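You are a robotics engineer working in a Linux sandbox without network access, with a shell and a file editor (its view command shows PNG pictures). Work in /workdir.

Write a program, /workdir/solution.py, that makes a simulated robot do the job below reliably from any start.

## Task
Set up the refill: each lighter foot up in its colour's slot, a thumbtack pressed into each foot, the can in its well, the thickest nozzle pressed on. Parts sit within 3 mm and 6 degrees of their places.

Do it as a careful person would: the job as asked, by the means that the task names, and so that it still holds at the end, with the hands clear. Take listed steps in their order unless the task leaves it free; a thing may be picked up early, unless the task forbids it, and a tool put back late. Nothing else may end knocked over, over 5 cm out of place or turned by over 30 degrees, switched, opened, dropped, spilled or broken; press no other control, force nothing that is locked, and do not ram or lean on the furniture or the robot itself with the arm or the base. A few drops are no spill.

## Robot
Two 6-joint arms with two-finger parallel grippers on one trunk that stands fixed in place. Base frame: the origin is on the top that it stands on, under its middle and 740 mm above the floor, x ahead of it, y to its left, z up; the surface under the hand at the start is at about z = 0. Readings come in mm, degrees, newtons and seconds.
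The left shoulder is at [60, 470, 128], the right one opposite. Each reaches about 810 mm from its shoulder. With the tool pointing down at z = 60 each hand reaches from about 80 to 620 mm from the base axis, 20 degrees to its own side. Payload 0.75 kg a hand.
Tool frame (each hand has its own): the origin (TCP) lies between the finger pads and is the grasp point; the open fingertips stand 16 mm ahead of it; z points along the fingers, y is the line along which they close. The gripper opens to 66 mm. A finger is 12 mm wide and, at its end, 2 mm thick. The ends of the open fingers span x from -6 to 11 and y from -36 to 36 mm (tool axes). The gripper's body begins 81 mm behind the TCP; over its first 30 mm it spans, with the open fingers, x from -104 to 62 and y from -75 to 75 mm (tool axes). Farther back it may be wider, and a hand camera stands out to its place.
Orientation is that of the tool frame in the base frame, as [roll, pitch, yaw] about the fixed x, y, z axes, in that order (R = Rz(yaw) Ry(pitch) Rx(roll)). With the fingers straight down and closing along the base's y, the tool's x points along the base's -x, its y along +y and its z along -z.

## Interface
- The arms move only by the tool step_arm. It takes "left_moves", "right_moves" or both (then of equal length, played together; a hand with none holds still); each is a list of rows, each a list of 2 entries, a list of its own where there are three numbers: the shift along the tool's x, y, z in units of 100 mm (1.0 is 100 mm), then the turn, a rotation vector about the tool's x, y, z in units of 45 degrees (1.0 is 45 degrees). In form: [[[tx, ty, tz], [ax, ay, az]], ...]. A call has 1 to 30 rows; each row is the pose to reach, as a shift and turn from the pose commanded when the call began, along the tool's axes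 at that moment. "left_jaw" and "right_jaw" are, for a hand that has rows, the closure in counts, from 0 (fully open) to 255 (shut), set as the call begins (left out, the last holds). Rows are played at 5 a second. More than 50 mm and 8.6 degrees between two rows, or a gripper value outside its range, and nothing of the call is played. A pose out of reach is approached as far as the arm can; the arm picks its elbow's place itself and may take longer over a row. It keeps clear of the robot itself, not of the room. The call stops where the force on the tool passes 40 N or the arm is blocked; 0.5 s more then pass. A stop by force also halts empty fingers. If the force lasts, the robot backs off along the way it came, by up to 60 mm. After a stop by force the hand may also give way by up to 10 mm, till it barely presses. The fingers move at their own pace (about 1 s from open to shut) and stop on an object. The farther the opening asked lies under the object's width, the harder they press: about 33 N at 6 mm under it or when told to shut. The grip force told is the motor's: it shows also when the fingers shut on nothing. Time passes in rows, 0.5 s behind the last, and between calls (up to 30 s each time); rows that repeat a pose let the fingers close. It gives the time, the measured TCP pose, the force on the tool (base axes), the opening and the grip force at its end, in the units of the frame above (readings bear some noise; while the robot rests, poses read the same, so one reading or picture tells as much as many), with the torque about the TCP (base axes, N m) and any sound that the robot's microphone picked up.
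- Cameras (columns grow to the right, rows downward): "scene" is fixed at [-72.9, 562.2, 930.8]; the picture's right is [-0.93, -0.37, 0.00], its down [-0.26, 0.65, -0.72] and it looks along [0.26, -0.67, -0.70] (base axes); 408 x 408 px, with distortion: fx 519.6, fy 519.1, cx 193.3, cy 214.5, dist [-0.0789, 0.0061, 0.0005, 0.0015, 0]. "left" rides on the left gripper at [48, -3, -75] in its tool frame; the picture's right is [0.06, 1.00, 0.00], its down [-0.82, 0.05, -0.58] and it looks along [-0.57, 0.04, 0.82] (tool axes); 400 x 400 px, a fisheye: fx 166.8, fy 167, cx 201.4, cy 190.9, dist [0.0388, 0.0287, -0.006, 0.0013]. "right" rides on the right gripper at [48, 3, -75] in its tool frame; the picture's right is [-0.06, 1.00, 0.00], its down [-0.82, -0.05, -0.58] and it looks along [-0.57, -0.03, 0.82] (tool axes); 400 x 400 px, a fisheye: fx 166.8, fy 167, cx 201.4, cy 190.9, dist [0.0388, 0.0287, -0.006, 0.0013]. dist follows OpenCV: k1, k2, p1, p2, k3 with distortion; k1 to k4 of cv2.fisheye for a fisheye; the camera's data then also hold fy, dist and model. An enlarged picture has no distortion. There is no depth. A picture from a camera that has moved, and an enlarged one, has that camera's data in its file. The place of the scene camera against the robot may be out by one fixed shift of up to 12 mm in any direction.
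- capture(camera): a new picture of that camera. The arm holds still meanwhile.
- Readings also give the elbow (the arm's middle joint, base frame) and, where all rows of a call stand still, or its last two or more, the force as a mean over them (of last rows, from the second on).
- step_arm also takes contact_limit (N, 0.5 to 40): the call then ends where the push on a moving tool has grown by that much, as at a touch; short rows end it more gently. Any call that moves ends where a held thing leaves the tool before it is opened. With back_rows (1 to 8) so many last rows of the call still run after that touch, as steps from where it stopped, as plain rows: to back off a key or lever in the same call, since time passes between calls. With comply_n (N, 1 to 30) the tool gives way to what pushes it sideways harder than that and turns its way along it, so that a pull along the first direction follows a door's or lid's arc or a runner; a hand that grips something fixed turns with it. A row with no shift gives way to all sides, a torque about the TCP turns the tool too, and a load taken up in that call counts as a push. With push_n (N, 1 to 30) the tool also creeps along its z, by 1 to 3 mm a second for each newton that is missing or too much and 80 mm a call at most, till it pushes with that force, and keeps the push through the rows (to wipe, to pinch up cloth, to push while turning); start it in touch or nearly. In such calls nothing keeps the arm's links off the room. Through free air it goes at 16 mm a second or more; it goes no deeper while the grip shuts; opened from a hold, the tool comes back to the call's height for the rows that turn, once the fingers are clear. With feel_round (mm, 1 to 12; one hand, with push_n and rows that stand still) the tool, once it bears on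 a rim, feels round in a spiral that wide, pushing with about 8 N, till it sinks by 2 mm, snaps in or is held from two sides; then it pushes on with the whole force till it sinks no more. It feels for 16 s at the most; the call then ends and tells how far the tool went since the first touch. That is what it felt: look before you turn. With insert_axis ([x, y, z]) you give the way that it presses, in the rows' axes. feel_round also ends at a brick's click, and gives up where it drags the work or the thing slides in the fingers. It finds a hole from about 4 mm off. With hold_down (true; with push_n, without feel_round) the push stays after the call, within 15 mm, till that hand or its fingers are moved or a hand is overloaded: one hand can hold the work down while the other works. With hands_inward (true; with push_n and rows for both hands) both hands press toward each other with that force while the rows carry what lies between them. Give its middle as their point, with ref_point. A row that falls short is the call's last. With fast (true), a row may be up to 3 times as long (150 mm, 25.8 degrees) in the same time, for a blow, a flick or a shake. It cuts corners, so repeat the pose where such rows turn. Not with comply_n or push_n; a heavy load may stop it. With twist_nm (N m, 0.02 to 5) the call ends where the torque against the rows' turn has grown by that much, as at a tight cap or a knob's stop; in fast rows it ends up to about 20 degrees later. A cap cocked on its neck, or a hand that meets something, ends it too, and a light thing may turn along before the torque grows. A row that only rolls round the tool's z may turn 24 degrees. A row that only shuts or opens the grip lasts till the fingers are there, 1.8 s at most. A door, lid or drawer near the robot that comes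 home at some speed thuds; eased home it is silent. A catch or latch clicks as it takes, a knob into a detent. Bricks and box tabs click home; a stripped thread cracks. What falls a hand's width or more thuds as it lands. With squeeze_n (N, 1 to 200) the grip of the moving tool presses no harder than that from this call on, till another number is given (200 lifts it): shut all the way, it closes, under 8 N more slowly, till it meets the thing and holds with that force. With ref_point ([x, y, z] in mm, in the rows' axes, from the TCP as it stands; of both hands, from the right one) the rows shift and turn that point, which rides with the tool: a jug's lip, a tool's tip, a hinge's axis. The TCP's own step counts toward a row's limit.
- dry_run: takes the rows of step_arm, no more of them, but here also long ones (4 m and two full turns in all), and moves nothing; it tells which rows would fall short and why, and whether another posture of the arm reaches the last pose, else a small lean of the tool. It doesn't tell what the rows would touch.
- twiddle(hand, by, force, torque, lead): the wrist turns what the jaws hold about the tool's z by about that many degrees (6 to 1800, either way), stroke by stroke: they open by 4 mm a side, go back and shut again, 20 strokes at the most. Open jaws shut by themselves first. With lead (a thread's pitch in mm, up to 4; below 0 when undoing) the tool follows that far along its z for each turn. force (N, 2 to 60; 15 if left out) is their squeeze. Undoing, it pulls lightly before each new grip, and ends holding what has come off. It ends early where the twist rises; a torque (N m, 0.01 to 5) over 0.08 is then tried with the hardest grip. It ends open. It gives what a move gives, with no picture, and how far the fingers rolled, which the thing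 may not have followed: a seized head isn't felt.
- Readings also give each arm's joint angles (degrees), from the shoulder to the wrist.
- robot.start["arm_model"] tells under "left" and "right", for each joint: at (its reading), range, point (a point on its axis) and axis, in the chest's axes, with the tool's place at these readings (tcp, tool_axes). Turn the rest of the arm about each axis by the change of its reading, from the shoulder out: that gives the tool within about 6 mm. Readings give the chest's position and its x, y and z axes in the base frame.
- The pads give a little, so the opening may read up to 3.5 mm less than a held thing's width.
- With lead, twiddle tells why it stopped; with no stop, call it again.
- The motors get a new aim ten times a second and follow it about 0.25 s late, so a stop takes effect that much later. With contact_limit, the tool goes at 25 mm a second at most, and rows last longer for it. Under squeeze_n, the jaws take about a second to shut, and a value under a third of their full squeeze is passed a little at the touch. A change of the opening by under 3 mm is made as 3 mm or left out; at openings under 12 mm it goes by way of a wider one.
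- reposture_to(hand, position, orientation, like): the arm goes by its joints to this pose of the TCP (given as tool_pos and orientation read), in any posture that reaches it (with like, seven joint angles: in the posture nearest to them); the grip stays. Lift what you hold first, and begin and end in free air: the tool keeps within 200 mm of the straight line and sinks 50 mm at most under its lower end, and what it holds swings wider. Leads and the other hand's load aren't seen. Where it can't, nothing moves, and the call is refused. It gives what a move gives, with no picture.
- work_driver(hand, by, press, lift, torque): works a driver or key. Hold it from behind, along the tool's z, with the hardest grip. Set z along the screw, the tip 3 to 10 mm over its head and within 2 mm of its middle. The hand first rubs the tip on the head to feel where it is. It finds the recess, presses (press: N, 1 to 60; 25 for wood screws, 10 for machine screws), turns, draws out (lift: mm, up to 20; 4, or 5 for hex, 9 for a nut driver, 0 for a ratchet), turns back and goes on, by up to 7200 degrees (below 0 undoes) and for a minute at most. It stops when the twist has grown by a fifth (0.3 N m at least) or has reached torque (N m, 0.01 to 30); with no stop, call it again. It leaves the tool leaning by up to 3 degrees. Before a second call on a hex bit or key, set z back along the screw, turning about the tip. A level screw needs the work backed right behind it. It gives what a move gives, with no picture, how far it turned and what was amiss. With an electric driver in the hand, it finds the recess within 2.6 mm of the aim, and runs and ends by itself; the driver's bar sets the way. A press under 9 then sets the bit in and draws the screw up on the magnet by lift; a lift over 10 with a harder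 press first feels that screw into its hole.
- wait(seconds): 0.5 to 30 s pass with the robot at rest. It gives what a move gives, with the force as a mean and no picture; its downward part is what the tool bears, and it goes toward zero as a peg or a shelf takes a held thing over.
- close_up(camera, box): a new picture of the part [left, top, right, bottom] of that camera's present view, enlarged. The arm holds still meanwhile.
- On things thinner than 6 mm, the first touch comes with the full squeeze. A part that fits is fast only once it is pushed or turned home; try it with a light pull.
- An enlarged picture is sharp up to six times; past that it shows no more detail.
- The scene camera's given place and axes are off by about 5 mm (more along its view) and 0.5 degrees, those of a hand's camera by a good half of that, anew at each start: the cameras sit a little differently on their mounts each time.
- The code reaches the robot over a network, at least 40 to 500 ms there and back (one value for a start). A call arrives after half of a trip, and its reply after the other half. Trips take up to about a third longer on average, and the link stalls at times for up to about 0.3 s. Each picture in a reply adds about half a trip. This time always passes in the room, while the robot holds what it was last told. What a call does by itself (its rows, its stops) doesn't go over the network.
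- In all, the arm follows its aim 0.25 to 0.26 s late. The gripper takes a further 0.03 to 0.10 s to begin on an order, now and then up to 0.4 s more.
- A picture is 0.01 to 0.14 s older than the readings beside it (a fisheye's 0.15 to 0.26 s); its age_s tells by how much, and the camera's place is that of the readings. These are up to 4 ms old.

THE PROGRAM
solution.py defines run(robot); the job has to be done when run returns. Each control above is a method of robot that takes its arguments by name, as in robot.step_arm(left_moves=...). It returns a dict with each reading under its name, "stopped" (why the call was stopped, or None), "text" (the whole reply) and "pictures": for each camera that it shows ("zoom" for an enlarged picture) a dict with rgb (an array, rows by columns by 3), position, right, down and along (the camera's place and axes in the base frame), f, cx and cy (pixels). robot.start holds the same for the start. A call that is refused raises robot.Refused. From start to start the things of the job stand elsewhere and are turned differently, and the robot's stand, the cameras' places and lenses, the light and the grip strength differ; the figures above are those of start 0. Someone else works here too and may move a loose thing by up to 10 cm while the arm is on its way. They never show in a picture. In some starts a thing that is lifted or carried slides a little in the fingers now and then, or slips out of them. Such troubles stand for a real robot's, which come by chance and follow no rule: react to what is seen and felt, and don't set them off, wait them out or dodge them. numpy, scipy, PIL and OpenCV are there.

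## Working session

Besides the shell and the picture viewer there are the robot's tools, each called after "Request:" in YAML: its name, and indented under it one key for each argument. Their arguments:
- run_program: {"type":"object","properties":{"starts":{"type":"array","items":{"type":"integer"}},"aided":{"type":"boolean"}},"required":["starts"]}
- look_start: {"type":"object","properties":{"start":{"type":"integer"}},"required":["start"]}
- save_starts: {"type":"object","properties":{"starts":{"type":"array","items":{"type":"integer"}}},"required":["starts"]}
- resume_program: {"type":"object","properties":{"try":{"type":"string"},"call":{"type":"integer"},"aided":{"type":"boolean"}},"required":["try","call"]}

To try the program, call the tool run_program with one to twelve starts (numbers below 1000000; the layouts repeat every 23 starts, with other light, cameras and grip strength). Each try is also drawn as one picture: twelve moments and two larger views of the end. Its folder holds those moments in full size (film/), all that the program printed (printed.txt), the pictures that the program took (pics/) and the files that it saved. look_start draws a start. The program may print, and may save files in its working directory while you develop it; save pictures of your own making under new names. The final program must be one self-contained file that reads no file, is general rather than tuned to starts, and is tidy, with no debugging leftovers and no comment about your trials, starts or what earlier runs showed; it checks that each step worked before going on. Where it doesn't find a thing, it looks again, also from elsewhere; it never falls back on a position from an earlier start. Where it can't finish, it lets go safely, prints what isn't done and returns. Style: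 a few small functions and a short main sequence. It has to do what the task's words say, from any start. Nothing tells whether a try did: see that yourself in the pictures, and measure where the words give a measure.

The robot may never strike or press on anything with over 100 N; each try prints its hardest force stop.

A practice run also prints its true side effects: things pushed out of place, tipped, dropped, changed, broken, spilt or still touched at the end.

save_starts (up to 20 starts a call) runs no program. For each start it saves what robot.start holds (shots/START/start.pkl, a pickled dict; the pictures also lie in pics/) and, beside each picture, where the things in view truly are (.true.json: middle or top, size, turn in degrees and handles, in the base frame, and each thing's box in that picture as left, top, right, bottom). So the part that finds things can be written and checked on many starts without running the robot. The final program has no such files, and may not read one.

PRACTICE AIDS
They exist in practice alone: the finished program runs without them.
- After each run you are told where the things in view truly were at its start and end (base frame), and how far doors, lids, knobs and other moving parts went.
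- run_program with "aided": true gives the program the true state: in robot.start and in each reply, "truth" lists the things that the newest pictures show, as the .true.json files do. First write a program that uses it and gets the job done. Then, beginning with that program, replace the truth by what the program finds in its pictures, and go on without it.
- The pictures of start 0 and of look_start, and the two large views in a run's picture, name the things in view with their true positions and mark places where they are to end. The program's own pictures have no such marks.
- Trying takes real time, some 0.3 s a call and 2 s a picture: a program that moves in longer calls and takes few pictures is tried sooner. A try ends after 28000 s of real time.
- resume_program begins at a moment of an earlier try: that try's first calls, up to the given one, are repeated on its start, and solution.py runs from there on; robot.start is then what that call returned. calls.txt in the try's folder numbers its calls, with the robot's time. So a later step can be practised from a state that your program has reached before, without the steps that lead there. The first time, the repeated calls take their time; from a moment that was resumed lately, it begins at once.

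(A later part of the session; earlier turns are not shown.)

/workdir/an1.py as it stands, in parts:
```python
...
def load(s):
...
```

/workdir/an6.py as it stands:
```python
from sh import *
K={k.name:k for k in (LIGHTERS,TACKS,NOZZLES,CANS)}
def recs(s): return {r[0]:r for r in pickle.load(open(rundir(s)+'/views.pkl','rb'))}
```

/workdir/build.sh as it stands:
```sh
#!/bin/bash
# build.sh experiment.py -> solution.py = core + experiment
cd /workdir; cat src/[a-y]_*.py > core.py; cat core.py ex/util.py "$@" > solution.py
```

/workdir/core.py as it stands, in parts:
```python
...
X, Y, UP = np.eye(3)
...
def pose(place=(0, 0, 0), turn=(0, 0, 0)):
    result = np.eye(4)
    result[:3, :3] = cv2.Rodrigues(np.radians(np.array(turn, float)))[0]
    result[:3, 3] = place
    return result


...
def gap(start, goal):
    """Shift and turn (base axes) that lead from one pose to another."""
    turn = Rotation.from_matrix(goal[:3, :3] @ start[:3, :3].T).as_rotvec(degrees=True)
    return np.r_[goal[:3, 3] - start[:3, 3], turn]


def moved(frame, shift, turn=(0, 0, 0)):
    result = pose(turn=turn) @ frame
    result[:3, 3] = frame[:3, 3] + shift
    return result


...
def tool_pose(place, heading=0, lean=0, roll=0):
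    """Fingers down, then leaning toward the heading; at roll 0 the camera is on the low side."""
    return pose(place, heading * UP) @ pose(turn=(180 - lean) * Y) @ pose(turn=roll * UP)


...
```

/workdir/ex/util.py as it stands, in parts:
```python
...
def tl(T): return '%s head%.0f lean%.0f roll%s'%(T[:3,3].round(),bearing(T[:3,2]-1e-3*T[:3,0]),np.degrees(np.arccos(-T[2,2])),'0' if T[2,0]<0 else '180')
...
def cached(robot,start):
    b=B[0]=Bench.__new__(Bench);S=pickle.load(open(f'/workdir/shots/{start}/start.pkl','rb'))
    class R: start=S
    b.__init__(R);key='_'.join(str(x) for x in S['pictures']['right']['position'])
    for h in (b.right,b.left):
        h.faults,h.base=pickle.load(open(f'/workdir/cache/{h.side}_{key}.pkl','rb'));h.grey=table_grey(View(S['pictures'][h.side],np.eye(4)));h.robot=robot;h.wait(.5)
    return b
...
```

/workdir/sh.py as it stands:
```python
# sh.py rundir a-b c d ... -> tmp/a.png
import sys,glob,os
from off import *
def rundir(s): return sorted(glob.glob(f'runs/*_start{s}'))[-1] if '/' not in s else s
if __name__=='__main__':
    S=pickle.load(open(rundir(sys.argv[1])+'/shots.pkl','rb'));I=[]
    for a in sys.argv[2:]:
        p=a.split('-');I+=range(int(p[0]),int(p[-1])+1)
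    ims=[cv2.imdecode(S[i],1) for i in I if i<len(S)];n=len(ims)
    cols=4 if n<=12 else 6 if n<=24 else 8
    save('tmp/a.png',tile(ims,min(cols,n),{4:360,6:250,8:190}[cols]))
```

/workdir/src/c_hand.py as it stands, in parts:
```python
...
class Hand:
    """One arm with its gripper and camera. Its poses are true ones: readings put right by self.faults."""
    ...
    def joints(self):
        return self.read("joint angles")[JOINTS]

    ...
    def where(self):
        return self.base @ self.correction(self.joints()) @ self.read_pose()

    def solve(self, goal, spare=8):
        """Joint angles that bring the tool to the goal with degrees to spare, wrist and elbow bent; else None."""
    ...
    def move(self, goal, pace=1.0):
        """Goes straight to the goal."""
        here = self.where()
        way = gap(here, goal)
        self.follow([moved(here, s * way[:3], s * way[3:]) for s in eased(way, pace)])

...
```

Request:
run_program:
  starts: [1,7]

```text
start 1: the program ran to its end; ended at 487 s after 281 calls; force stops 0; side effects: none; picture: runs/028_start1/film.png
truly, at the start (base frame, mm): empty lighter middle [199.0, -361.0, 7.0], turned -25.0 degrees; empty lighter middle [286.0, -357.0, 7.0], turned -6.0 degrees; empty lighter middle [422.0, -429.0, 7.0], turned -3.0 degrees; small gas can middle [424.0, -152.0, 70.0], turned -13.0 degrees; thumbtack middle [266.0, -7.0, 4.0], turned -141.0 degrees; thumbtack middle [213.0, -46.0, 4.0], turned -86.0 degrees; burner tube middle [335.0, 295.0, 104.0], turned -90.0 degrees; wind shield middle [335.0, 295.0, 109.0], turned -90.0 degrees; scrap tray middle [265.0, 455.0, 9.0], turned -90.0 degrees; bench burner middle [335.0, 295.0, 38.0], turned -90.0 degrees; burner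 leaflet middle [614.0, 325.0, 133.0], turned -90.0 degrees; thin adapter nozzle middle [245.0, -270.0, 20.0], turned -90.0 degrees; refill leaflet middle [613.0, -229.0, 133.0], turned -87.0 degrees; middling adapter nozzle middle [245.0, -190.0, 20.0], turned -90.0 degrees; sooty jet middle [295.0, 165.0, 21.0], turned -90.0 degrees; new jet middle [255.0, 165.0, 21.0], turned -90.0 degrees
truly, at the end (base frame, mm): empty lighter middle [361.0, -125.0, 47.0], turned 93.0 degrees; empty lighter middle [361.0, -174.0, 47.0], turned 93.0 degrees; empty lighter middle [422.0, -429.0, 7.0], turned -3.0 degrees; small gas can middle [111.0, -144.0, 70.0], turned -10.0 degrees; thumbtack middle [266.0, -7.0, 4.0], turned -141.0 degrees; thumbtack middle [438.0, -343.0, 4.0], turned -92.0 degrees; thumbtack middle [213.0, -46.0, 4.0], turned -86.0 degrees; thick adapter nozzle middle [280.0, -503.0, 6.0], turned 40.0 degrees; middling adapter nozzle middle [245.0, -190.0, 20.0], turned -90.0 degrees; sooty jet middle [295.0, 165.0, 21.0], turned -90.0 degrees; refill leaflet middle [613.0, -229.0, 133.0], turned -87.0 degrees; thin adapter nozzle middle [245.0, -270.0, 20.0], turned -90.0 degrees; new jet middle [255.0, 165.0, 21.0], turned -90.0 degrees; burner tube middle [335.0, 295.0, 104.0], turned -90.0 degrees; wind shield middle [335.0, 295.0, 109.0], turned -90.0 degrees; bench burner middle [335.0, 295.0, 38.0], turned -90.0 degrees
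solution.py:503: RuntimeWarning: overflow encountered in square
  return np.r_[np.sign(off) * np.sqrt(np.log1p((off / slack) ** 2)), 2 * v / spread]
  df = [f_eval - f0 for f_eval in f_evals]

    raise ValueError("Residuals are not finite in the initial point.")
ValueError: Residuals are not finite in the initial point.

start 7: the program ran to its end; ended at 995 s after 638 calls; force stops 0; side effects: none; picture: runs/028_start7/film.png
truly, at the start (base frame, mm): empty lighter middle [144.0, -311.0, 7.0], turned 7.0 degrees; empty lighter middle [284.0, -353.0, 7.0], turned -28.0 degrees; empty lighter middle [380.0, -365.0, 7.0], turned -11.0 degrees; small gas can middle [411.0, -127.0, 70.0], turned 45.0 degrees; thumbtack middle [151.0, -111.0, 4.0], turned -80.0 degrees; thumbtack middle [205.0, -366.0, 4.0], turned 37.0 degrees; thick adapter nozzle middle [177.0, -200.0, 6.0], turned 50.0 degrees; burner tube middle [335.0, 295.0, 104.0], turned -90.0 degrees; wind shield middle [335.0, 295.0, 109.0], turned -90.0 degrees; scrap tray middle [265.0, 455.0, 9.0], turned -90.0 degrees; bench burner middle [335.0, 295.0, 38.0], turned -90.0 degrees; burner leaflet middle [614.0, 325.0, 133.0], turned -90.0 degrees; sooty jet middle [295.0, 165.0, 21.0], turned -90.0 degrees; new jet middle [255.0, 165.0, 21.0], turned -90.0 degrees
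truly, at the end (base frame, mm): empty lighter middle [135.0, -285.0, 7.0], turned -92.0 degrees; empty lighter middle [361.0, -174.0, 47.0], turned 93.0 degrees; empty lighter middle [361.0, -75.0, 47.0], turned 93.0 degrees; small gas can middle [355.0, -240.0, 76.0], turned 43.0 degrees; thick adapter nozzle middle [297.0, -237.0, 6.0], turned 179.0 degrees; thin adapter nozzle middle [245.0, -270.0, 20.0], turned -90.0 degrees; refill leaflet middle [608.0, -140.0, 133.0], turned -89.0 degrees; sooty jet middle [295.0, 165.0, 21.0], turned -90.0 degrees; new jet middle [255.0, 165.0, 21.0], turned -90.0 degrees; burner tube middle [335.0, 295.0, 104.0], turned -90.0 degrees; wind shield middle [335.0, 295.0, 109.0], turned -90.0 degrees; bench burner middle [335.0, 295.0, 38.0], turned -90.0 degrees
truly, parts that move: light switch rocker turns from -7 (shut) to 7 (open) degrees: 7 at the start, 7 to 7 on the way, 7 at the end
solution.py:503: RuntimeWarning: overflow encountered in square
  return np.r_[np.sign(off) * np.sqrt(np.log1p((off / slack) ** 2)), 2 * v / spread]
  df = [f_eval - f0 for f_eval in f_evals]

    raise ValueError("Residuals are not finite in the initial point.")
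ValueError: Residuals are not finite in the initial point.
```

```bash
cd /workdir; grep -v "^  File\|^    " runs/028_start1/log.txt | sed -n '28,200p' | cut -c1-170 | tail -22; echo; grep -v "^  File" runs/028_start7/log.txt | grep -v "close_in\|refit.*lighter\|spot@" | cut -c1-190 | head -120
```

```text
 352 #209     refit@16 yellow lighter [-173.2 -232.4    6.9] down65 0.99 moved [ 0.2  0.2 -0.  -0.   0.   0. ]
 366 #215     close_in 3 [-0.1  0.2  0.9] [ 0.2 -0.3  0.2]
 370 #218     = None [-165. -214.   17.] head-115 lean10 roll180 w24.0
 370 #218    spare_place yellow lighter <right open40>
 370 #218     = [-148.6 -171.4    6.9] down-45 
 385 #226    push 4.7:4 2.5:4 0.6:4 -0.1:13 lat [0.5 0.7] F [-2.1 -1.7 12.7] w 24.0
 394 #234   spot@17 ['[-148.9 -170.     6.9] down-45 0.99']
 394 #234   pick yellow lighter <right open40>
 409 #241    refit@18 yellow lighter [-148.5 -170.4    6.9] down-45 0.98 moved [ 0.4 -0.4  0.  -0.   0.  -0.1]
 419 #246    close_in 2 [0.4 0.2 0.1] [0.3 0.  0.3]
 424 #249    = None [-142. -177.   14.] head-45 lean40 roll180 w24.0
 424 #249   insert yellow lighter
 448 #260    refit@19 yellow lighter [  5.5  48.5 135.4] tilt[-0.5 -1.2] yaw1 0.93 moved [-0.2 -0.3  0.6 -0.   0.5 -0. ]
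 467 #265    close_in 5 [ 0.4 -0.1 -0.1] [ 0.1 -0.1 -0.1]
 467 #267    refit@21 yellow lighter [  5.8  40.1 120.1] tilt[ 0.1 -0. ] yaw0 0.94 moved [ 0.  -0.1 -0.1  0.1 -0.1  0. ]
 471 #271    push 29.0:3 23.7:3 23.4:10 23.1:15 lat [2.  1.1] F [-4.  -6.4 15.4] w 24.0
 475 #272    ** right stopped in row 5 (right hand): it sank and bears again, or is held from two sides; the commanded pose is now the measured one None [-0.1 41.1 77.6] 
 475 #272    feel [ 0.5  0.8  0.2 -0.2 -2.6  0.1] [-2.1 -3.7  1.4]
 478 #274   inspect yellow lighter
Traceback (most recent call last):
ValueError: Residuals are not finite in the initial point.
 487 #281  end real 351 cpu 18

   0 #0  survey 0 0 0 0
 111 #76   refit@1 blue can [56.8 37.3 -0. ] tilt[-0. -0.] yaw-1 0.96 moved [-2.2 -0.1 -0.   0.  -0.  -1.4]
 111 #76   = None 
       purple lighter: [ -91.5 -223.5    6.9] down62
       yellow lighter: [-209.8 -184.7    6.9] down95
       red lighter: [  13.7 -240.3    6.9] down76
       green thumbtack on the purple lighter: [-202.1   55.9    4.4] down27 | [-150.  -203.     4.4] down-71 | [-63.1  50.9   4.4] down92
       green thumbtack on the yellow lighter: [-150.  -203.     4.4] down-71 | [-63.1  50.9   4.4] down92
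       green thumbtack on the red lighter: [-63.1  50.9   4.4] down92
       blue can: [56.8 37.3 -0. ] tilt[-0. -0.] yaw-1
       black nozzle on the blue can: [-178.9  -35.3    0. ] tilt[-0. -0.] yaw-0 | [  0.1 -56.7   9.8] down162 | [ -97.8 -124.1    3.8] down5
 111 #76  install purple lighter
 119 #78   clear_away blue can
 131 #88    refit@3 blue can [56.6 37.2  0. ] tilt[-0. -0.] yaw0 0.97 moved [-2.8 -0.3  0.   0.  -0.   0.5]
 131 #88    pick blue can <right open54>
 137 #93     refit@4 blue can [56.5 37.4  0. ] tilt[-0. -0.] yaw1 0.97 moved [-0.1  0.2 -0.   0.  -0.   0.2]
 156 #102     = None [ 59.  36. 113.] head-20 lean0 roll0 w37.8
 156 #102    spare_place blue can <right open54>
 156 #102     = [-200.  180.    0.] tilt[-0. -0.] yaw1 
 170 #111    push 11.9:0 7.3:1 4.4:2 1.4:2 1.4:8 lat [ 0.  -0.3] F [0.7 1.1 7.6] w 37.8
 185 #119   pick purple lighter <right open40>
 210 #133    = None [ -87. -215.   16.] head62 lean20 roll180 w23.9
 210 #133   insert purple lighter
 257 #161    push 28.0:2 23.8:2 22.1:10 14.0:2 7.1:3 3.5:2 2.3:3 1.1:4 -0.4:5 -0.5:8 -0.5:9 -0.5:12 lat [-0.4  0.2] F [-5.5 -7.4 12.1] w 23.9
 260 #163   inspect purple lighter
 272 #171    = [0.1 0.1 0. ] [ 0.5 -0.1  2.8] 
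 272 #171  install yellow lighter
 292 #181   clear_away yellow lighter False
 292 #181    pick yellow lighter <right open40>
 318 #194     = None [-210. -166.   17.] head97 lean0 roll180 w24.1
 318 #194    spare_place yellow lighter <right open40>
 318 #194     = [-260.5 -120.     6.9] down0 
 332 #203    push 4.7:4 2.6:3 1.1:3 0.1:4 -0.5:19 lat [-0.5  0.6] F [-3.  -2.  18.6] w 24.1
 343 #211   pick yellow lighter <right open40>
 373 #230    !! the yellow lighter isn't in the hand
 373 #230   Trying again: the yellow lighter isn't in the hand.
 383 #237   pick yellow lighter <right open40>
 405 #255    !! the yellow lighter isn't in the hand
 405 #255   Trying again: the yellow lighter isn't in the hand.
 415 #262   pick yellow lighter <right open40>
 438 #280    !! the yellow lighter isn't in the hand
 438 #280   Trying again: the yellow lighter isn't in the hand.
 448 #287   pick yellow lighter <right open40>
 471 #305    !! the yellow lighter isn't in the hand
 471 #305   Trying again: the yellow lighter isn't in the hand.
 480 #312   pick yellow lighter <right open40>
 503 #330    !! the yellow lighter isn't in the hand
 503 #330   Trying again: the yellow lighter isn't in the hand.
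 503 #330  install red lighter
 514 #337   pick red lighter <right open40>
 547 #352    = None [  17. -232.   14.] head79 lean40 roll180 w23.9
 547 #352   insert red lighter
 597 #382    push 28.1:2 23.0:2 16.3:2 12.7:3 8.5:4 3.5:3 1.0:2 -0.7:3 -0.7:5 -0.7:7 -0.8:9 -0.8:9 -0.9:10 -0.9:12 lat [0.6 0.2] F [-3.9 -5.9 12.4] w 23.9
 600 #384   inspect red lighter
 610 #392    = [ 0.4 -0.1  0.3] [ 0.1 -0.2  2.4] 
 610 #392  install green thumbtack on the purple lighter
 630 #402   pick green thumbtack on the purple lighter <right open24>
 631 #403    !! the right hand has no free way to [-265.   30.   48.]
 631 #403   Trying again: the right hand has no free way to [-265.   30.   48.].
 640 #410   pick green thumbtack on the purple lighter <right open24>
 641 #411    !! the right hand has no free way to [-265.   30.   48.]
 641 #411   Trying again: the right hand has no free way to [-265.   30.   48.].
 650 #418   pick green thumbtack on the purple lighter <right open24>
 651 #419    !! the right hand has no free way to [-265.   30.   48.]
 651 #419   Trying again: the right hand has no free way to [-265.   30.   48.].
 659 #426   pick green thumbtack on the purple lighter <right open24>
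 661 #427    !! the right hand has no free way to [-265.   30.   48.]
 661 #427   Trying again: the right hand has no free way to [-265.   30.   48.].
 669 #434   pick green thumbtack on the purple lighter <right open24>
 671 #435    !! the right hand has no free way to [-265.   30.   48.]
 671 #435   Trying again: the right hand has no free way to [-265.   30.   48.].
 671 #435  install green thumbtack on the red lighter
 680 #442   clear_away green thumbtack on the red lighter False
 680 #442    pick green thumbtack on the red lighter <right open38>
 710 #457     = None [-65.  49.  17.] head177 lean0 roll180 w21.3
 710 #457    spare_place green thumbtack on the red lighter <right open38>
 710 #457     = [-218.3    0.     4.5] down-0 
 725 #465    push 4.6:3 0.7:2 -0.1:2 -0.2:13 lat [-0.8 -1. ] F [-0.9 -4.6 13.4] w 21.3
 738 #473   pick green thumbtack on the red lighter <right open24>
 739 #474    !! the right hand has no free way to [-286.    4.   48.]
 739 #474   Trying again: the right hand has no free way to [-286.    4.   48.].
 747 #481   pick green thumbtack on the red lighter <right open24>
 748 #482    !! the right hand has no free way to [-286.    3.   48.]
 748 #482   Trying again: the right hand has no free way to [-286.    3.   48.].
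 756 #489   pick green thumbtack on the red lighter <right open24>
 758 #490    !! the right hand has no free way to [-286.    3.   48.]
 758 #490   Trying again: the right hand has no free way to [-286.    3.   48.].
 766 #497   pick green thumbtack on the red lighter <right open24>
 767 #498    !! the right hand has no free way to [-286.    4.   48.]
 767 #498   Trying again: the right hand has no free way to [-286.    4.   48.].
 775 #505   pick green thumbtack on the red lighter <right open24>
 776 #506    !! the right hand has no free way to [-286.    3.   48.]
 776 #506   Trying again: the right hand has no free way to [-286.    3.   48.].
 776 #506  install blue can
 802 #522   refit@46 blue can [-200.   177.1    0. ] tilt[0. 0.] yaw1 0.92 moved [ 4.5 -3.4  0.   0.   0.   0.9]
 802 #522   pick blue can <right open54>
 817 #529    refit@47 blue can [-198.9  178.2    0. ] tilt[0. 0.] yaw2 0.87 moved [ 1.1  1.1  0.  -0.   0.   1. ]
 836 #538    = None [-196.  178.  113.] head1 lean0 roll180 w37.8
 836 #538   insert blue can
 858 #549    refit@48 blue can [ -2.6 -76.4  51.4] tilt[-0.8  0.3] yaw0 0.75 moved [-0.5  0.2  0.1 -0.3 -0.7  0. ]
 869 #554    refit@50 blue can [ -0.1 -75.1  38.7] tilt[0.2 0.1] yaw0 0.73 moved [-0.2  0.3 -0.   0.   0.2 -0. ]
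 882 #566    push 27.8:2 23.1:3 17.5:2 13.4:2 7.1:-0 4.8:2 1.6:3 -1.0:2 -1.2:1 -1.7:6 -1.7:10 -1.8:14 lat [0.4 0.4] F [-1.8 -0.7 13.5] w 37.8
 886 #568   inspect blue can
 894 #575    refit@52 blue can [  0.9 -75.3   5.9] tilt[-0.1  0.2] yaw0 1.00 moved [ 0.9 -0.3 -0.1 -0.2 -0.1 -0. ]
 894 #575    = [ 0.9 -0.3 -0.1] [-0.1  0.2  0. ] 
 894 #575  install black nozzle on the blue can
 914 #586   pick black nozzle on the blue can <right open23>
 922 #591    refit@55 black nozzle on the blue can [-178.7  -34.8   -0. ] tilt[0. 0.] yaw0 0.93 moved [ 0.5 -0.1  0.  -0.   0.   0.3]
 942 #600    = None [-182.  -35.   22.] head0 lean42 roll0 w6.7
 942 #600   insert black nozzle on the blue can
 960 #610    refit@56 blue can [ -0.1 -74.2   6. ] tilt[ 0.1 -0.3] yaw0 0.91 moved [-1.   1.1  0.1  0.5  0.2 -0. ]
 960 #612    refit@58 black nozzle on the blue can [  1.4 -74.3 161.3] tilt[-0.2  0.1] yaw-0 0.91 moved [-0.5  0.2 -0.3 -0.2 -0.2 -0. ]
 972 #617    refit@60 black nozzle on the blue can [  0.4 -75.2 149. ] tilt[-0.9  0. ] yaw0 0.93 moved [ 0.2 -0.1  0.2  0.1 -0.6 -0. ]
 984 #629    push 5.1:2 5.0:8 4.9:10 4.9:11 4.9:14 4.5:16 4.5:17 4.4:20 4.3:21 4.2:22 2.9:22 1.9:25 lat [-0.1  1. ] F [-2.2  1.3 24.6] w 6.7
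 986 #630    ** right None thud [ -4.5 -79.2 151.1] [-2.2 -1.6 14.5]
 987 #631   inspect black nozzle on the blue can
Traceback (most recent call last):
```

```bash
cd /workdir; grep -n "spot@\|refit" runs/028_start7/log.txt | sed -n '12,20p' | cut -c1-150; python sh.py 7 14-19 54-63
```

```text
41: 303 #186     refit@14 yellow lighter [-207.6 -184.6    6.9] down97 0.98 moved [ 0.2  0.9 -0.  -0.   0.   0. ]
47: 343 #211   spot@15 ['[-261.9 -118.7    6.9] down-2 0.97']
49: 357 #217    refit@16 yellow lighter [-260.3 -118.7    6.9] down-2 0.97 moved [ 1.6  0.  -0.  -0.  -0.  -0.1]
53: 383 #237   spot@17 ['[-261.3 -118.6    6.9] down-1 0.97']
55: 389 #242    refit@18 yellow lighter [-260.4 -118.8    6.9] down-1 0.97 moved [ 1.  -0.2  0.   0.  -0.   0.1]
59: 415 #262   spot@19 ['[-261.2 -118.5    6.9] down-2 0.97']
61: 422 #267    refit@20 yellow lighter [-260.4 -118.7    6.9] down-2 0.97 moved [ 0.8 -0.2  0.   0.  -0.  -0. ]
65: 448 #287   spot@21 ['[-261.1 -118.6    6.9] down-1 0.97']
67: 454 #292    refit@22 yellow lighter [-260.7 -118.7    6.9] down-2 0.97 moved [ 0.4 -0.1  0.  -0.  -0.  -0.2]
```

View /workdir/tmp/a.png

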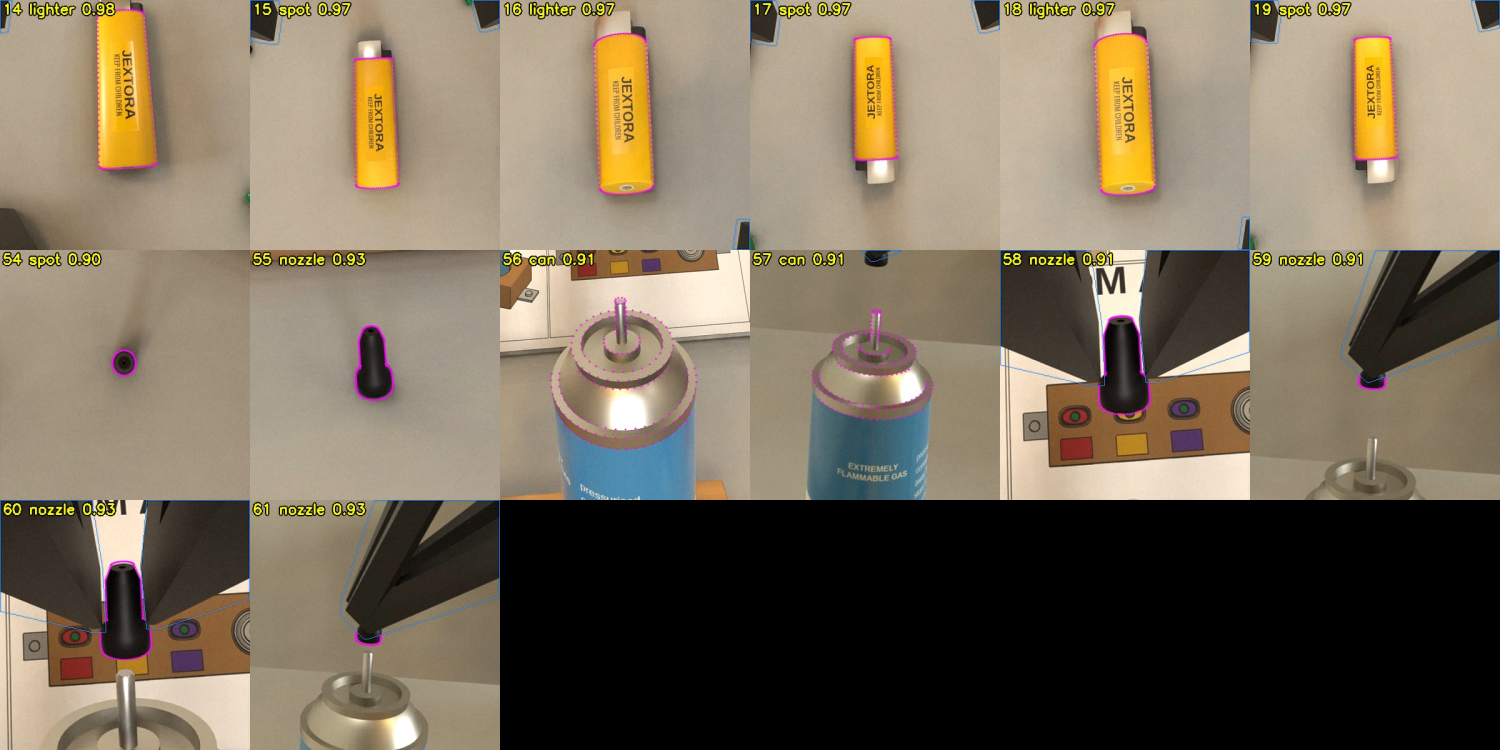

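View /workdir/runs/028_start7/film.png

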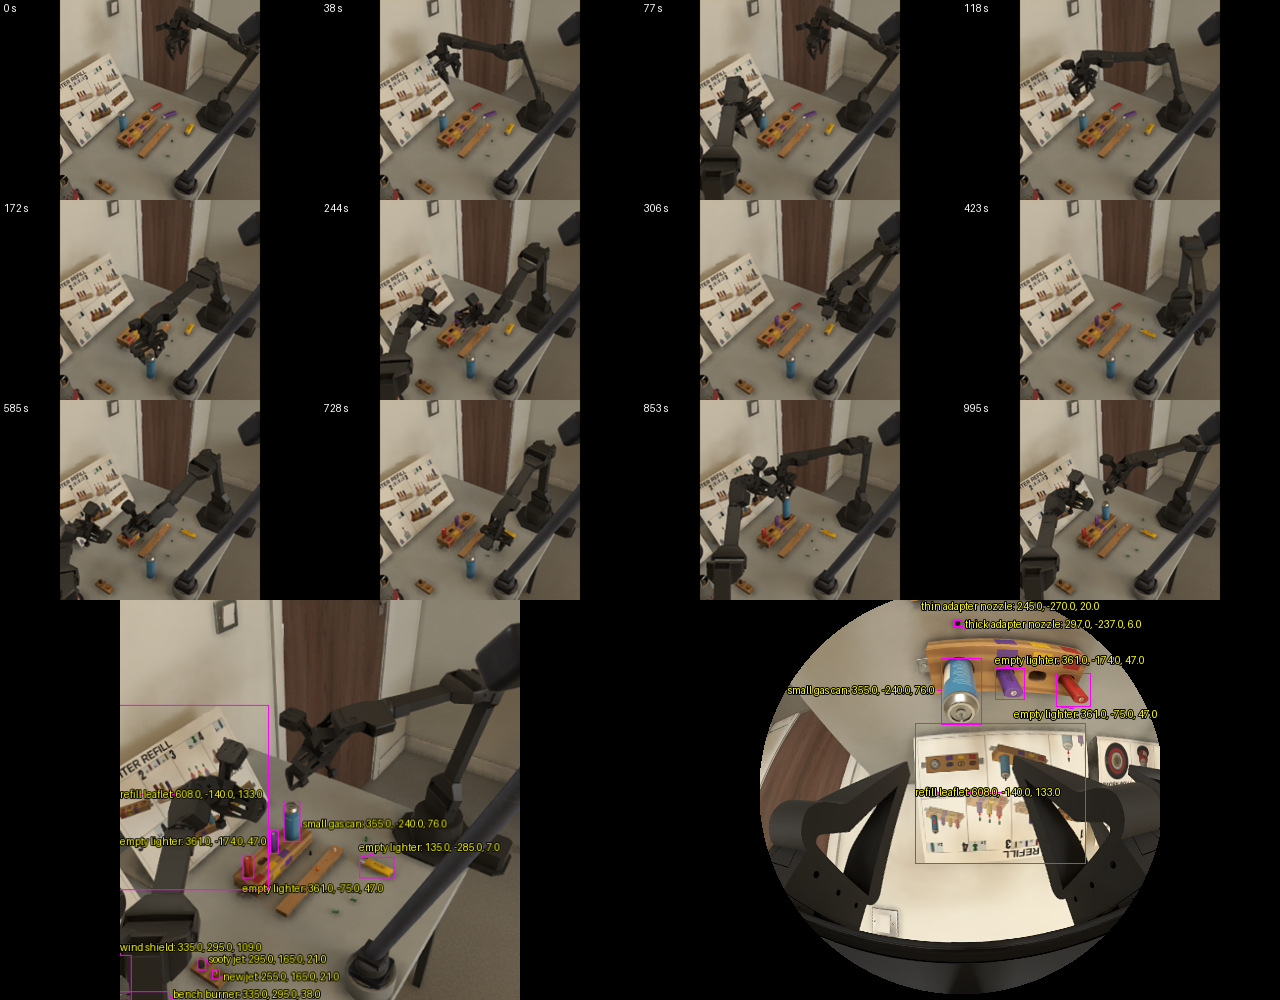

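```bash
cd /workdir; sed -n '47,58p' runs/028_start7/log.txt | cut -c1-200; cat > an5.py <<'E'
from an6 import *
S=pickle.load(open('shots/7/start.pkl','rb'))
class R: start=S
h=Hand(R,'right');h.base=pose((-355,165,0));print(h.limits.T, h.points)
for x in (-260,-230,-200,-170):
  for y in (-120,-60,0):
    print(x,y,h.solve(tool_pose((x+8,y,14),0,40,180)), h.solve(tool_pose((x-60,y,55),0,40,180)))
E
python an5.py
```

```text
 343 #211   spot@15 ['[-261.9 -118.7    6.9] down-2 0.97']
 343 #211   pick yellow lighter <right open40>
 357 #217    refit@16 yellow lighter [-260.3 -118.7    6.9] down-2 0.97 moved [ 1.6  0.  -0.  -0.  -0.  -0.1]
 369 #227    close_in 7 [ -0.2   1.8 -24.4] [ 0.2 -0.2 -0.4]
 373 #230    !! the yellow lighter isn't in the hand
 373 #230   Trying again: the yellow lighter isn't in the hand.
 383 #237   spot@17 ['[-261.3 -118.6    6.9] down-1 0.97']
 383 #237   pick yellow lighter <right open40>
 389 #242    refit@18 yellow lighter [-260.4 -118.8    6.9] down-1 0.97 moved [ 1.  -0.2  0.   0.  -0.   0.1]
 401 #252    close_in 7 [ -1.    1.9 -24.2] [ 0.2 -0.2 -0. ]
 405 #255    !! the yellow lighter isn't in the hand
 405 #255   Trying again: the yellow lighter isn't in the hand.
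[[-175. -104.    2. -175. -105. -175.]
 [ 175.   70.  178.  175.  126.  175.]] [[  60.2 -469.9   80. ]
 [  60.2 -469.9  128. ]
 [  21.5 -479.3  431.3]
 [ 203.9 -435.   500.3]
 [ 295.1 -412.8  534.8]
 [ 293.7 -413.2  430.1]]
-260 -120 [114.86  -0.52 151.2  -43.71  57.61 -31.73] [129.73  -3.72 141.81 -31.19  72.8  -32.52]
-260 -60 [109.28   7.03 139.92 -45.56  58.23 -37.24] [122.11   3.94 131.9  -35.    71.83 -38.38]
-260 0 [105.69  14.42 127.68 -45.55  60.14 -42.97] [116.76  11.7  120.53 -37.05  72.46 -43.87]
-230 -120 [106.76  -2.07 153.3  -49.25  54.38 -34.51] [123.78  -6.75 145.32 -34.62  70.24 -35.75]
-230 -60 [102.8    5.94 141.64 -49.77  55.22 -39.5 ] [116.79   1.68 134.96 -37.95  69.01 -41.01]
-230 0 [100.34  13.55 129.17 -48.72  57.33 -45.04] [112.07   9.89 123.29 -39.48  69.62 -46.11]
-200 -120 [ 97.91  -3.02 154.56 -55.23  50.84 -37.46] [116.86  -9.43 148.22 -38.44  67.34 -39.53]
-200 -60 [ 95.98   5.29 142.65 -54.1   52.14 -41.94] [110.93  -0.21 137.44 -41.11  66.01 -43.95]
-200 0 [ 94.81  13.04 130.03 -51.88  54.54 -47.28] [107.07   8.41 125.5  -42.02  66.7  -48.56]
-170 -120 [ 88.65  -3.27 154.89 -61.41  47.06 -40.44] [109.   -11.59 150.43 -42.6   63.94 -43.82]
-170 -60 [ 88.99   5.11 142.91 -58.41  49.   -44.49] [104.57  -1.67 139.29 -44.41  62.8  -47.16]
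-170 0 [ 89.18  12.9  130.26 -54.93  51.77 -49.7 ] [101.79   7.3  127.12 -44.59  63.73 -51.2 ]
```

View /workdir/runs/028_start7/film/07_423s.png

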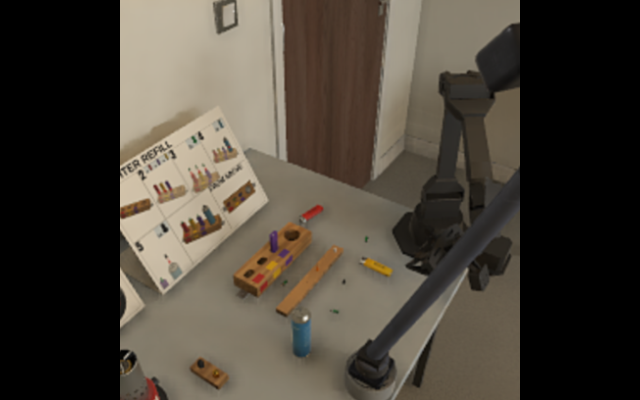

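```bash
cd /workdir; cat > ex/e10.py <<'E'
def dry(h,path):
    a=h.where();ax=a[:3,:3]
    r=h.robot.dry_run(right_moves=[[(s[:3]@ax/100).tolist(),(s[3:]@ax/45).tolist()] for s in (gap(a,p) for p in path)])
    return r
@wrap
def run(robot):
    b=cached(robot,7);h=b.right;a=h.where();print(tl(a),h.joints())
    r=dry(h,[moved(a,-k*UP) for k in (10,20,30)]);print(list(r),r['text'][:700])
    h.move(moved(a,100*UP))
    for x,y,hd,ln,ro in [(-250,-60,0,40,180),(-220,-120,0,40,180),(-190,-120,0,40,180),(-160,-120,0,40,180),(-160,-160,0,40,180),(-250,0,0,40,180),(-250,60,0,40,180),(-210,-166,97,0,180),(-250,-120,0,40,0),(-250,-120,0,0,0),(-160,-190,90,40,180),(-120,-240,90,40,180)]:
        g=tool_pose((x,y,14),hd,ln,ro);print(x,y,hd,ln,ro,h.solve(g),dry(h,[moved(g,100*UP),g])['text'][:130])
E
./build.sh ex/e10.py
```

```text
(no output)
```

Request:
resume_program:
  try: "028_start7"
  call: 227

```text
start 7: the program ran to its end; ended at 374 s after 16 calls; force stops 0; side effects: none; picture: runs/029_start7/film.png
truly, at the start (base frame, mm): empty lighter middle [144.0, -311.0, 7.0], turned 7.0 degrees; empty lighter middle [284.0, -353.0, 7.0], turned -28.0 degrees; empty lighter middle [380.0, -365.0, 7.0], turned -11.0 degrees; small gas can middle [411.0, -127.0, 70.0], turned 45.0 degrees; thumbtack middle [151.0, -111.0, 4.0], turned -80.0 degrees; thumbtack middle [205.0, -366.0, 4.0], turned 37.0 degrees; thick adapter nozzle middle [177.0, -200.0, 6.0], turned 50.0 degrees; burner tube middle [335.0, 295.0, 104.0], turned -90.0 degrees; wind shield middle [335.0, 295.0, 109.0], turned -90.0 degrees; scrap tray middle [265.0, 455.0, 9.0], turned -90.0 degrees; bench burner middle [335.0, 295.0, 38.0], turned -90.0 degrees; burner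 leaflet middle [614.0, 325.0, 133.0], turned -90.0 degrees; sooty jet middle [295.0, 165.0, 21.0], turned -90.0 degrees; new jet middle [255.0, 165.0, 21.0], turned -90.0 degrees
truly, at the end (base frame, mm): empty lighter middle [135.0, -285.0, 7.0], turned -92.0 degrees; empty lighter middle [361.0, -174.0, 47.0], turned 93.0 degrees; empty lighter middle [380.0, -365.0, 7.0], turned -11.0 degrees; small gas can middle [155.0, 13.0, 70.0], turned 45.0 degrees; thumbtack middle [151.0, -111.0, 4.0], turned -80.0 degrees; thumbtack middle [205.0, -366.0, 4.0], turned 37.0 degrees; thumbtack middle [293.0, -116.0, 4.0], turned -167.0 degrees; thin adapter nozzle middle [245.0, -270.0, 20.0], turned -90.0 degrees; middling adapter nozzle middle [245.0, -190.0, 20.0], turned -90.0 degrees; burner tube middle [335.0, 295.0, 104.0], turned -90.0 degrees; wind shield middle [335.0, 295.0, 109.0], turned -90.0 degrees; scrap tray middle [265.0, 455.0, 9.0], turned -90.0 degrees; bench burner middle [335.0, 295.0, 38.0], turned -90.0 degrees; burner leaflet middle [614.0, 325.0, 133.0], turned -90.0 degrees; sooty jet middle [295.0, 165.0, 21.0], turned -90.0 degrees; new jet middle [255.0, 165.0, 21.0], turned -90.0 degrees
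truly, parts that move: light switch rocker turns from -7 (shut) to 7 (open) degrees: 7 at the start, 7 to 7 on the way, 7 at the end
[-251. -121.   42.] head-1 lean40 roll180 [113.2  -7.9 150.  -39.   64.5 -40.2]
['stopped', 'text', 'right hand would fall short', 'pictures'] right hand would fall short: row 1, 2, 3 (row 1: the arm would meet the robot's body; short by 10.0 mm and 0.0 degrees; no clear posture reaches the last pose from here; it does with the tool turned by [-9.0, -10.0, -7.0] degrees about the base axes)
-250 -60 0 40 180 [108.    6.5 140.8 -46.4  57.6 -37.5] every row is in reach
-220 -120 0 40 180 [105.   -2.7 154.1 -50.4  53.7 -35. ] right hand would fall short: row 2 (row 2: the arm would meet the robot's body; short by 17.0 mm and 0.0 degrees; no clear posture
-190 -120 0 40 180 [ 95.9  -3.5 155.2 -56.5  50.  -38. ] every row is in reach
-160 -120 0 40 180 [ 86.5  -3.6 155.3 -62.8  46.2 -41. ] every row is in reach
-160 -160 0 40 180 [ 85.6 -10.2 162.9 -64.4  45.3 -39.9] right hand would fall short: row 2 (row 2: the arm would meet the robot's body; short by 21.0 mm and 0.0 degrees; no clear posture
-250 0 0 40 180 [104.6  13.9 128.5 -46.2  59.5 -43.2] every row is in reach
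-250 60 0 40 180 [102.2  21.5 115.2 -45.1  62.4 -49.1] every row is in reach
-210 -166 97 0 180 [ 56.7 -19.5 155.8   0.   43.7 139.8] right hand would fall short: row 1, 2 (row 1: joint 6 at its end (1 is at the shoulder); short by 20.0 mm and 30.0 degrees; anothe
-250 -120 0 40 0 [113.4  -1.2 152.1 -44.6  57.  147.9] right hand would fall short: row 2 (row 2: the arm would meet the robot's body; short by 24.0 mm and 0.0 degrees; no clear posture
-250 -120 0 0 0 [ 74.8 -14.  151.1   0.   42.9  75. ] every row is in reach
-160 -190 90 40 180 [ -6.6 -10.7 163.5  57.   49.6  36.6] right hand would fall short: row 1, 2 (row 1: the arm would meet the robot's body; short by 55.0 mm and 43.0 degrees; no clear pos
-120 -240 90 40 180 [-20.3  -2.4 153.7  47.   55.6  33.1] right hand would fall short: row 1, 2 (row 1: the arm would meet the robot's body; short by 99.0 mm and 52.0 degrees; no clear pos
```

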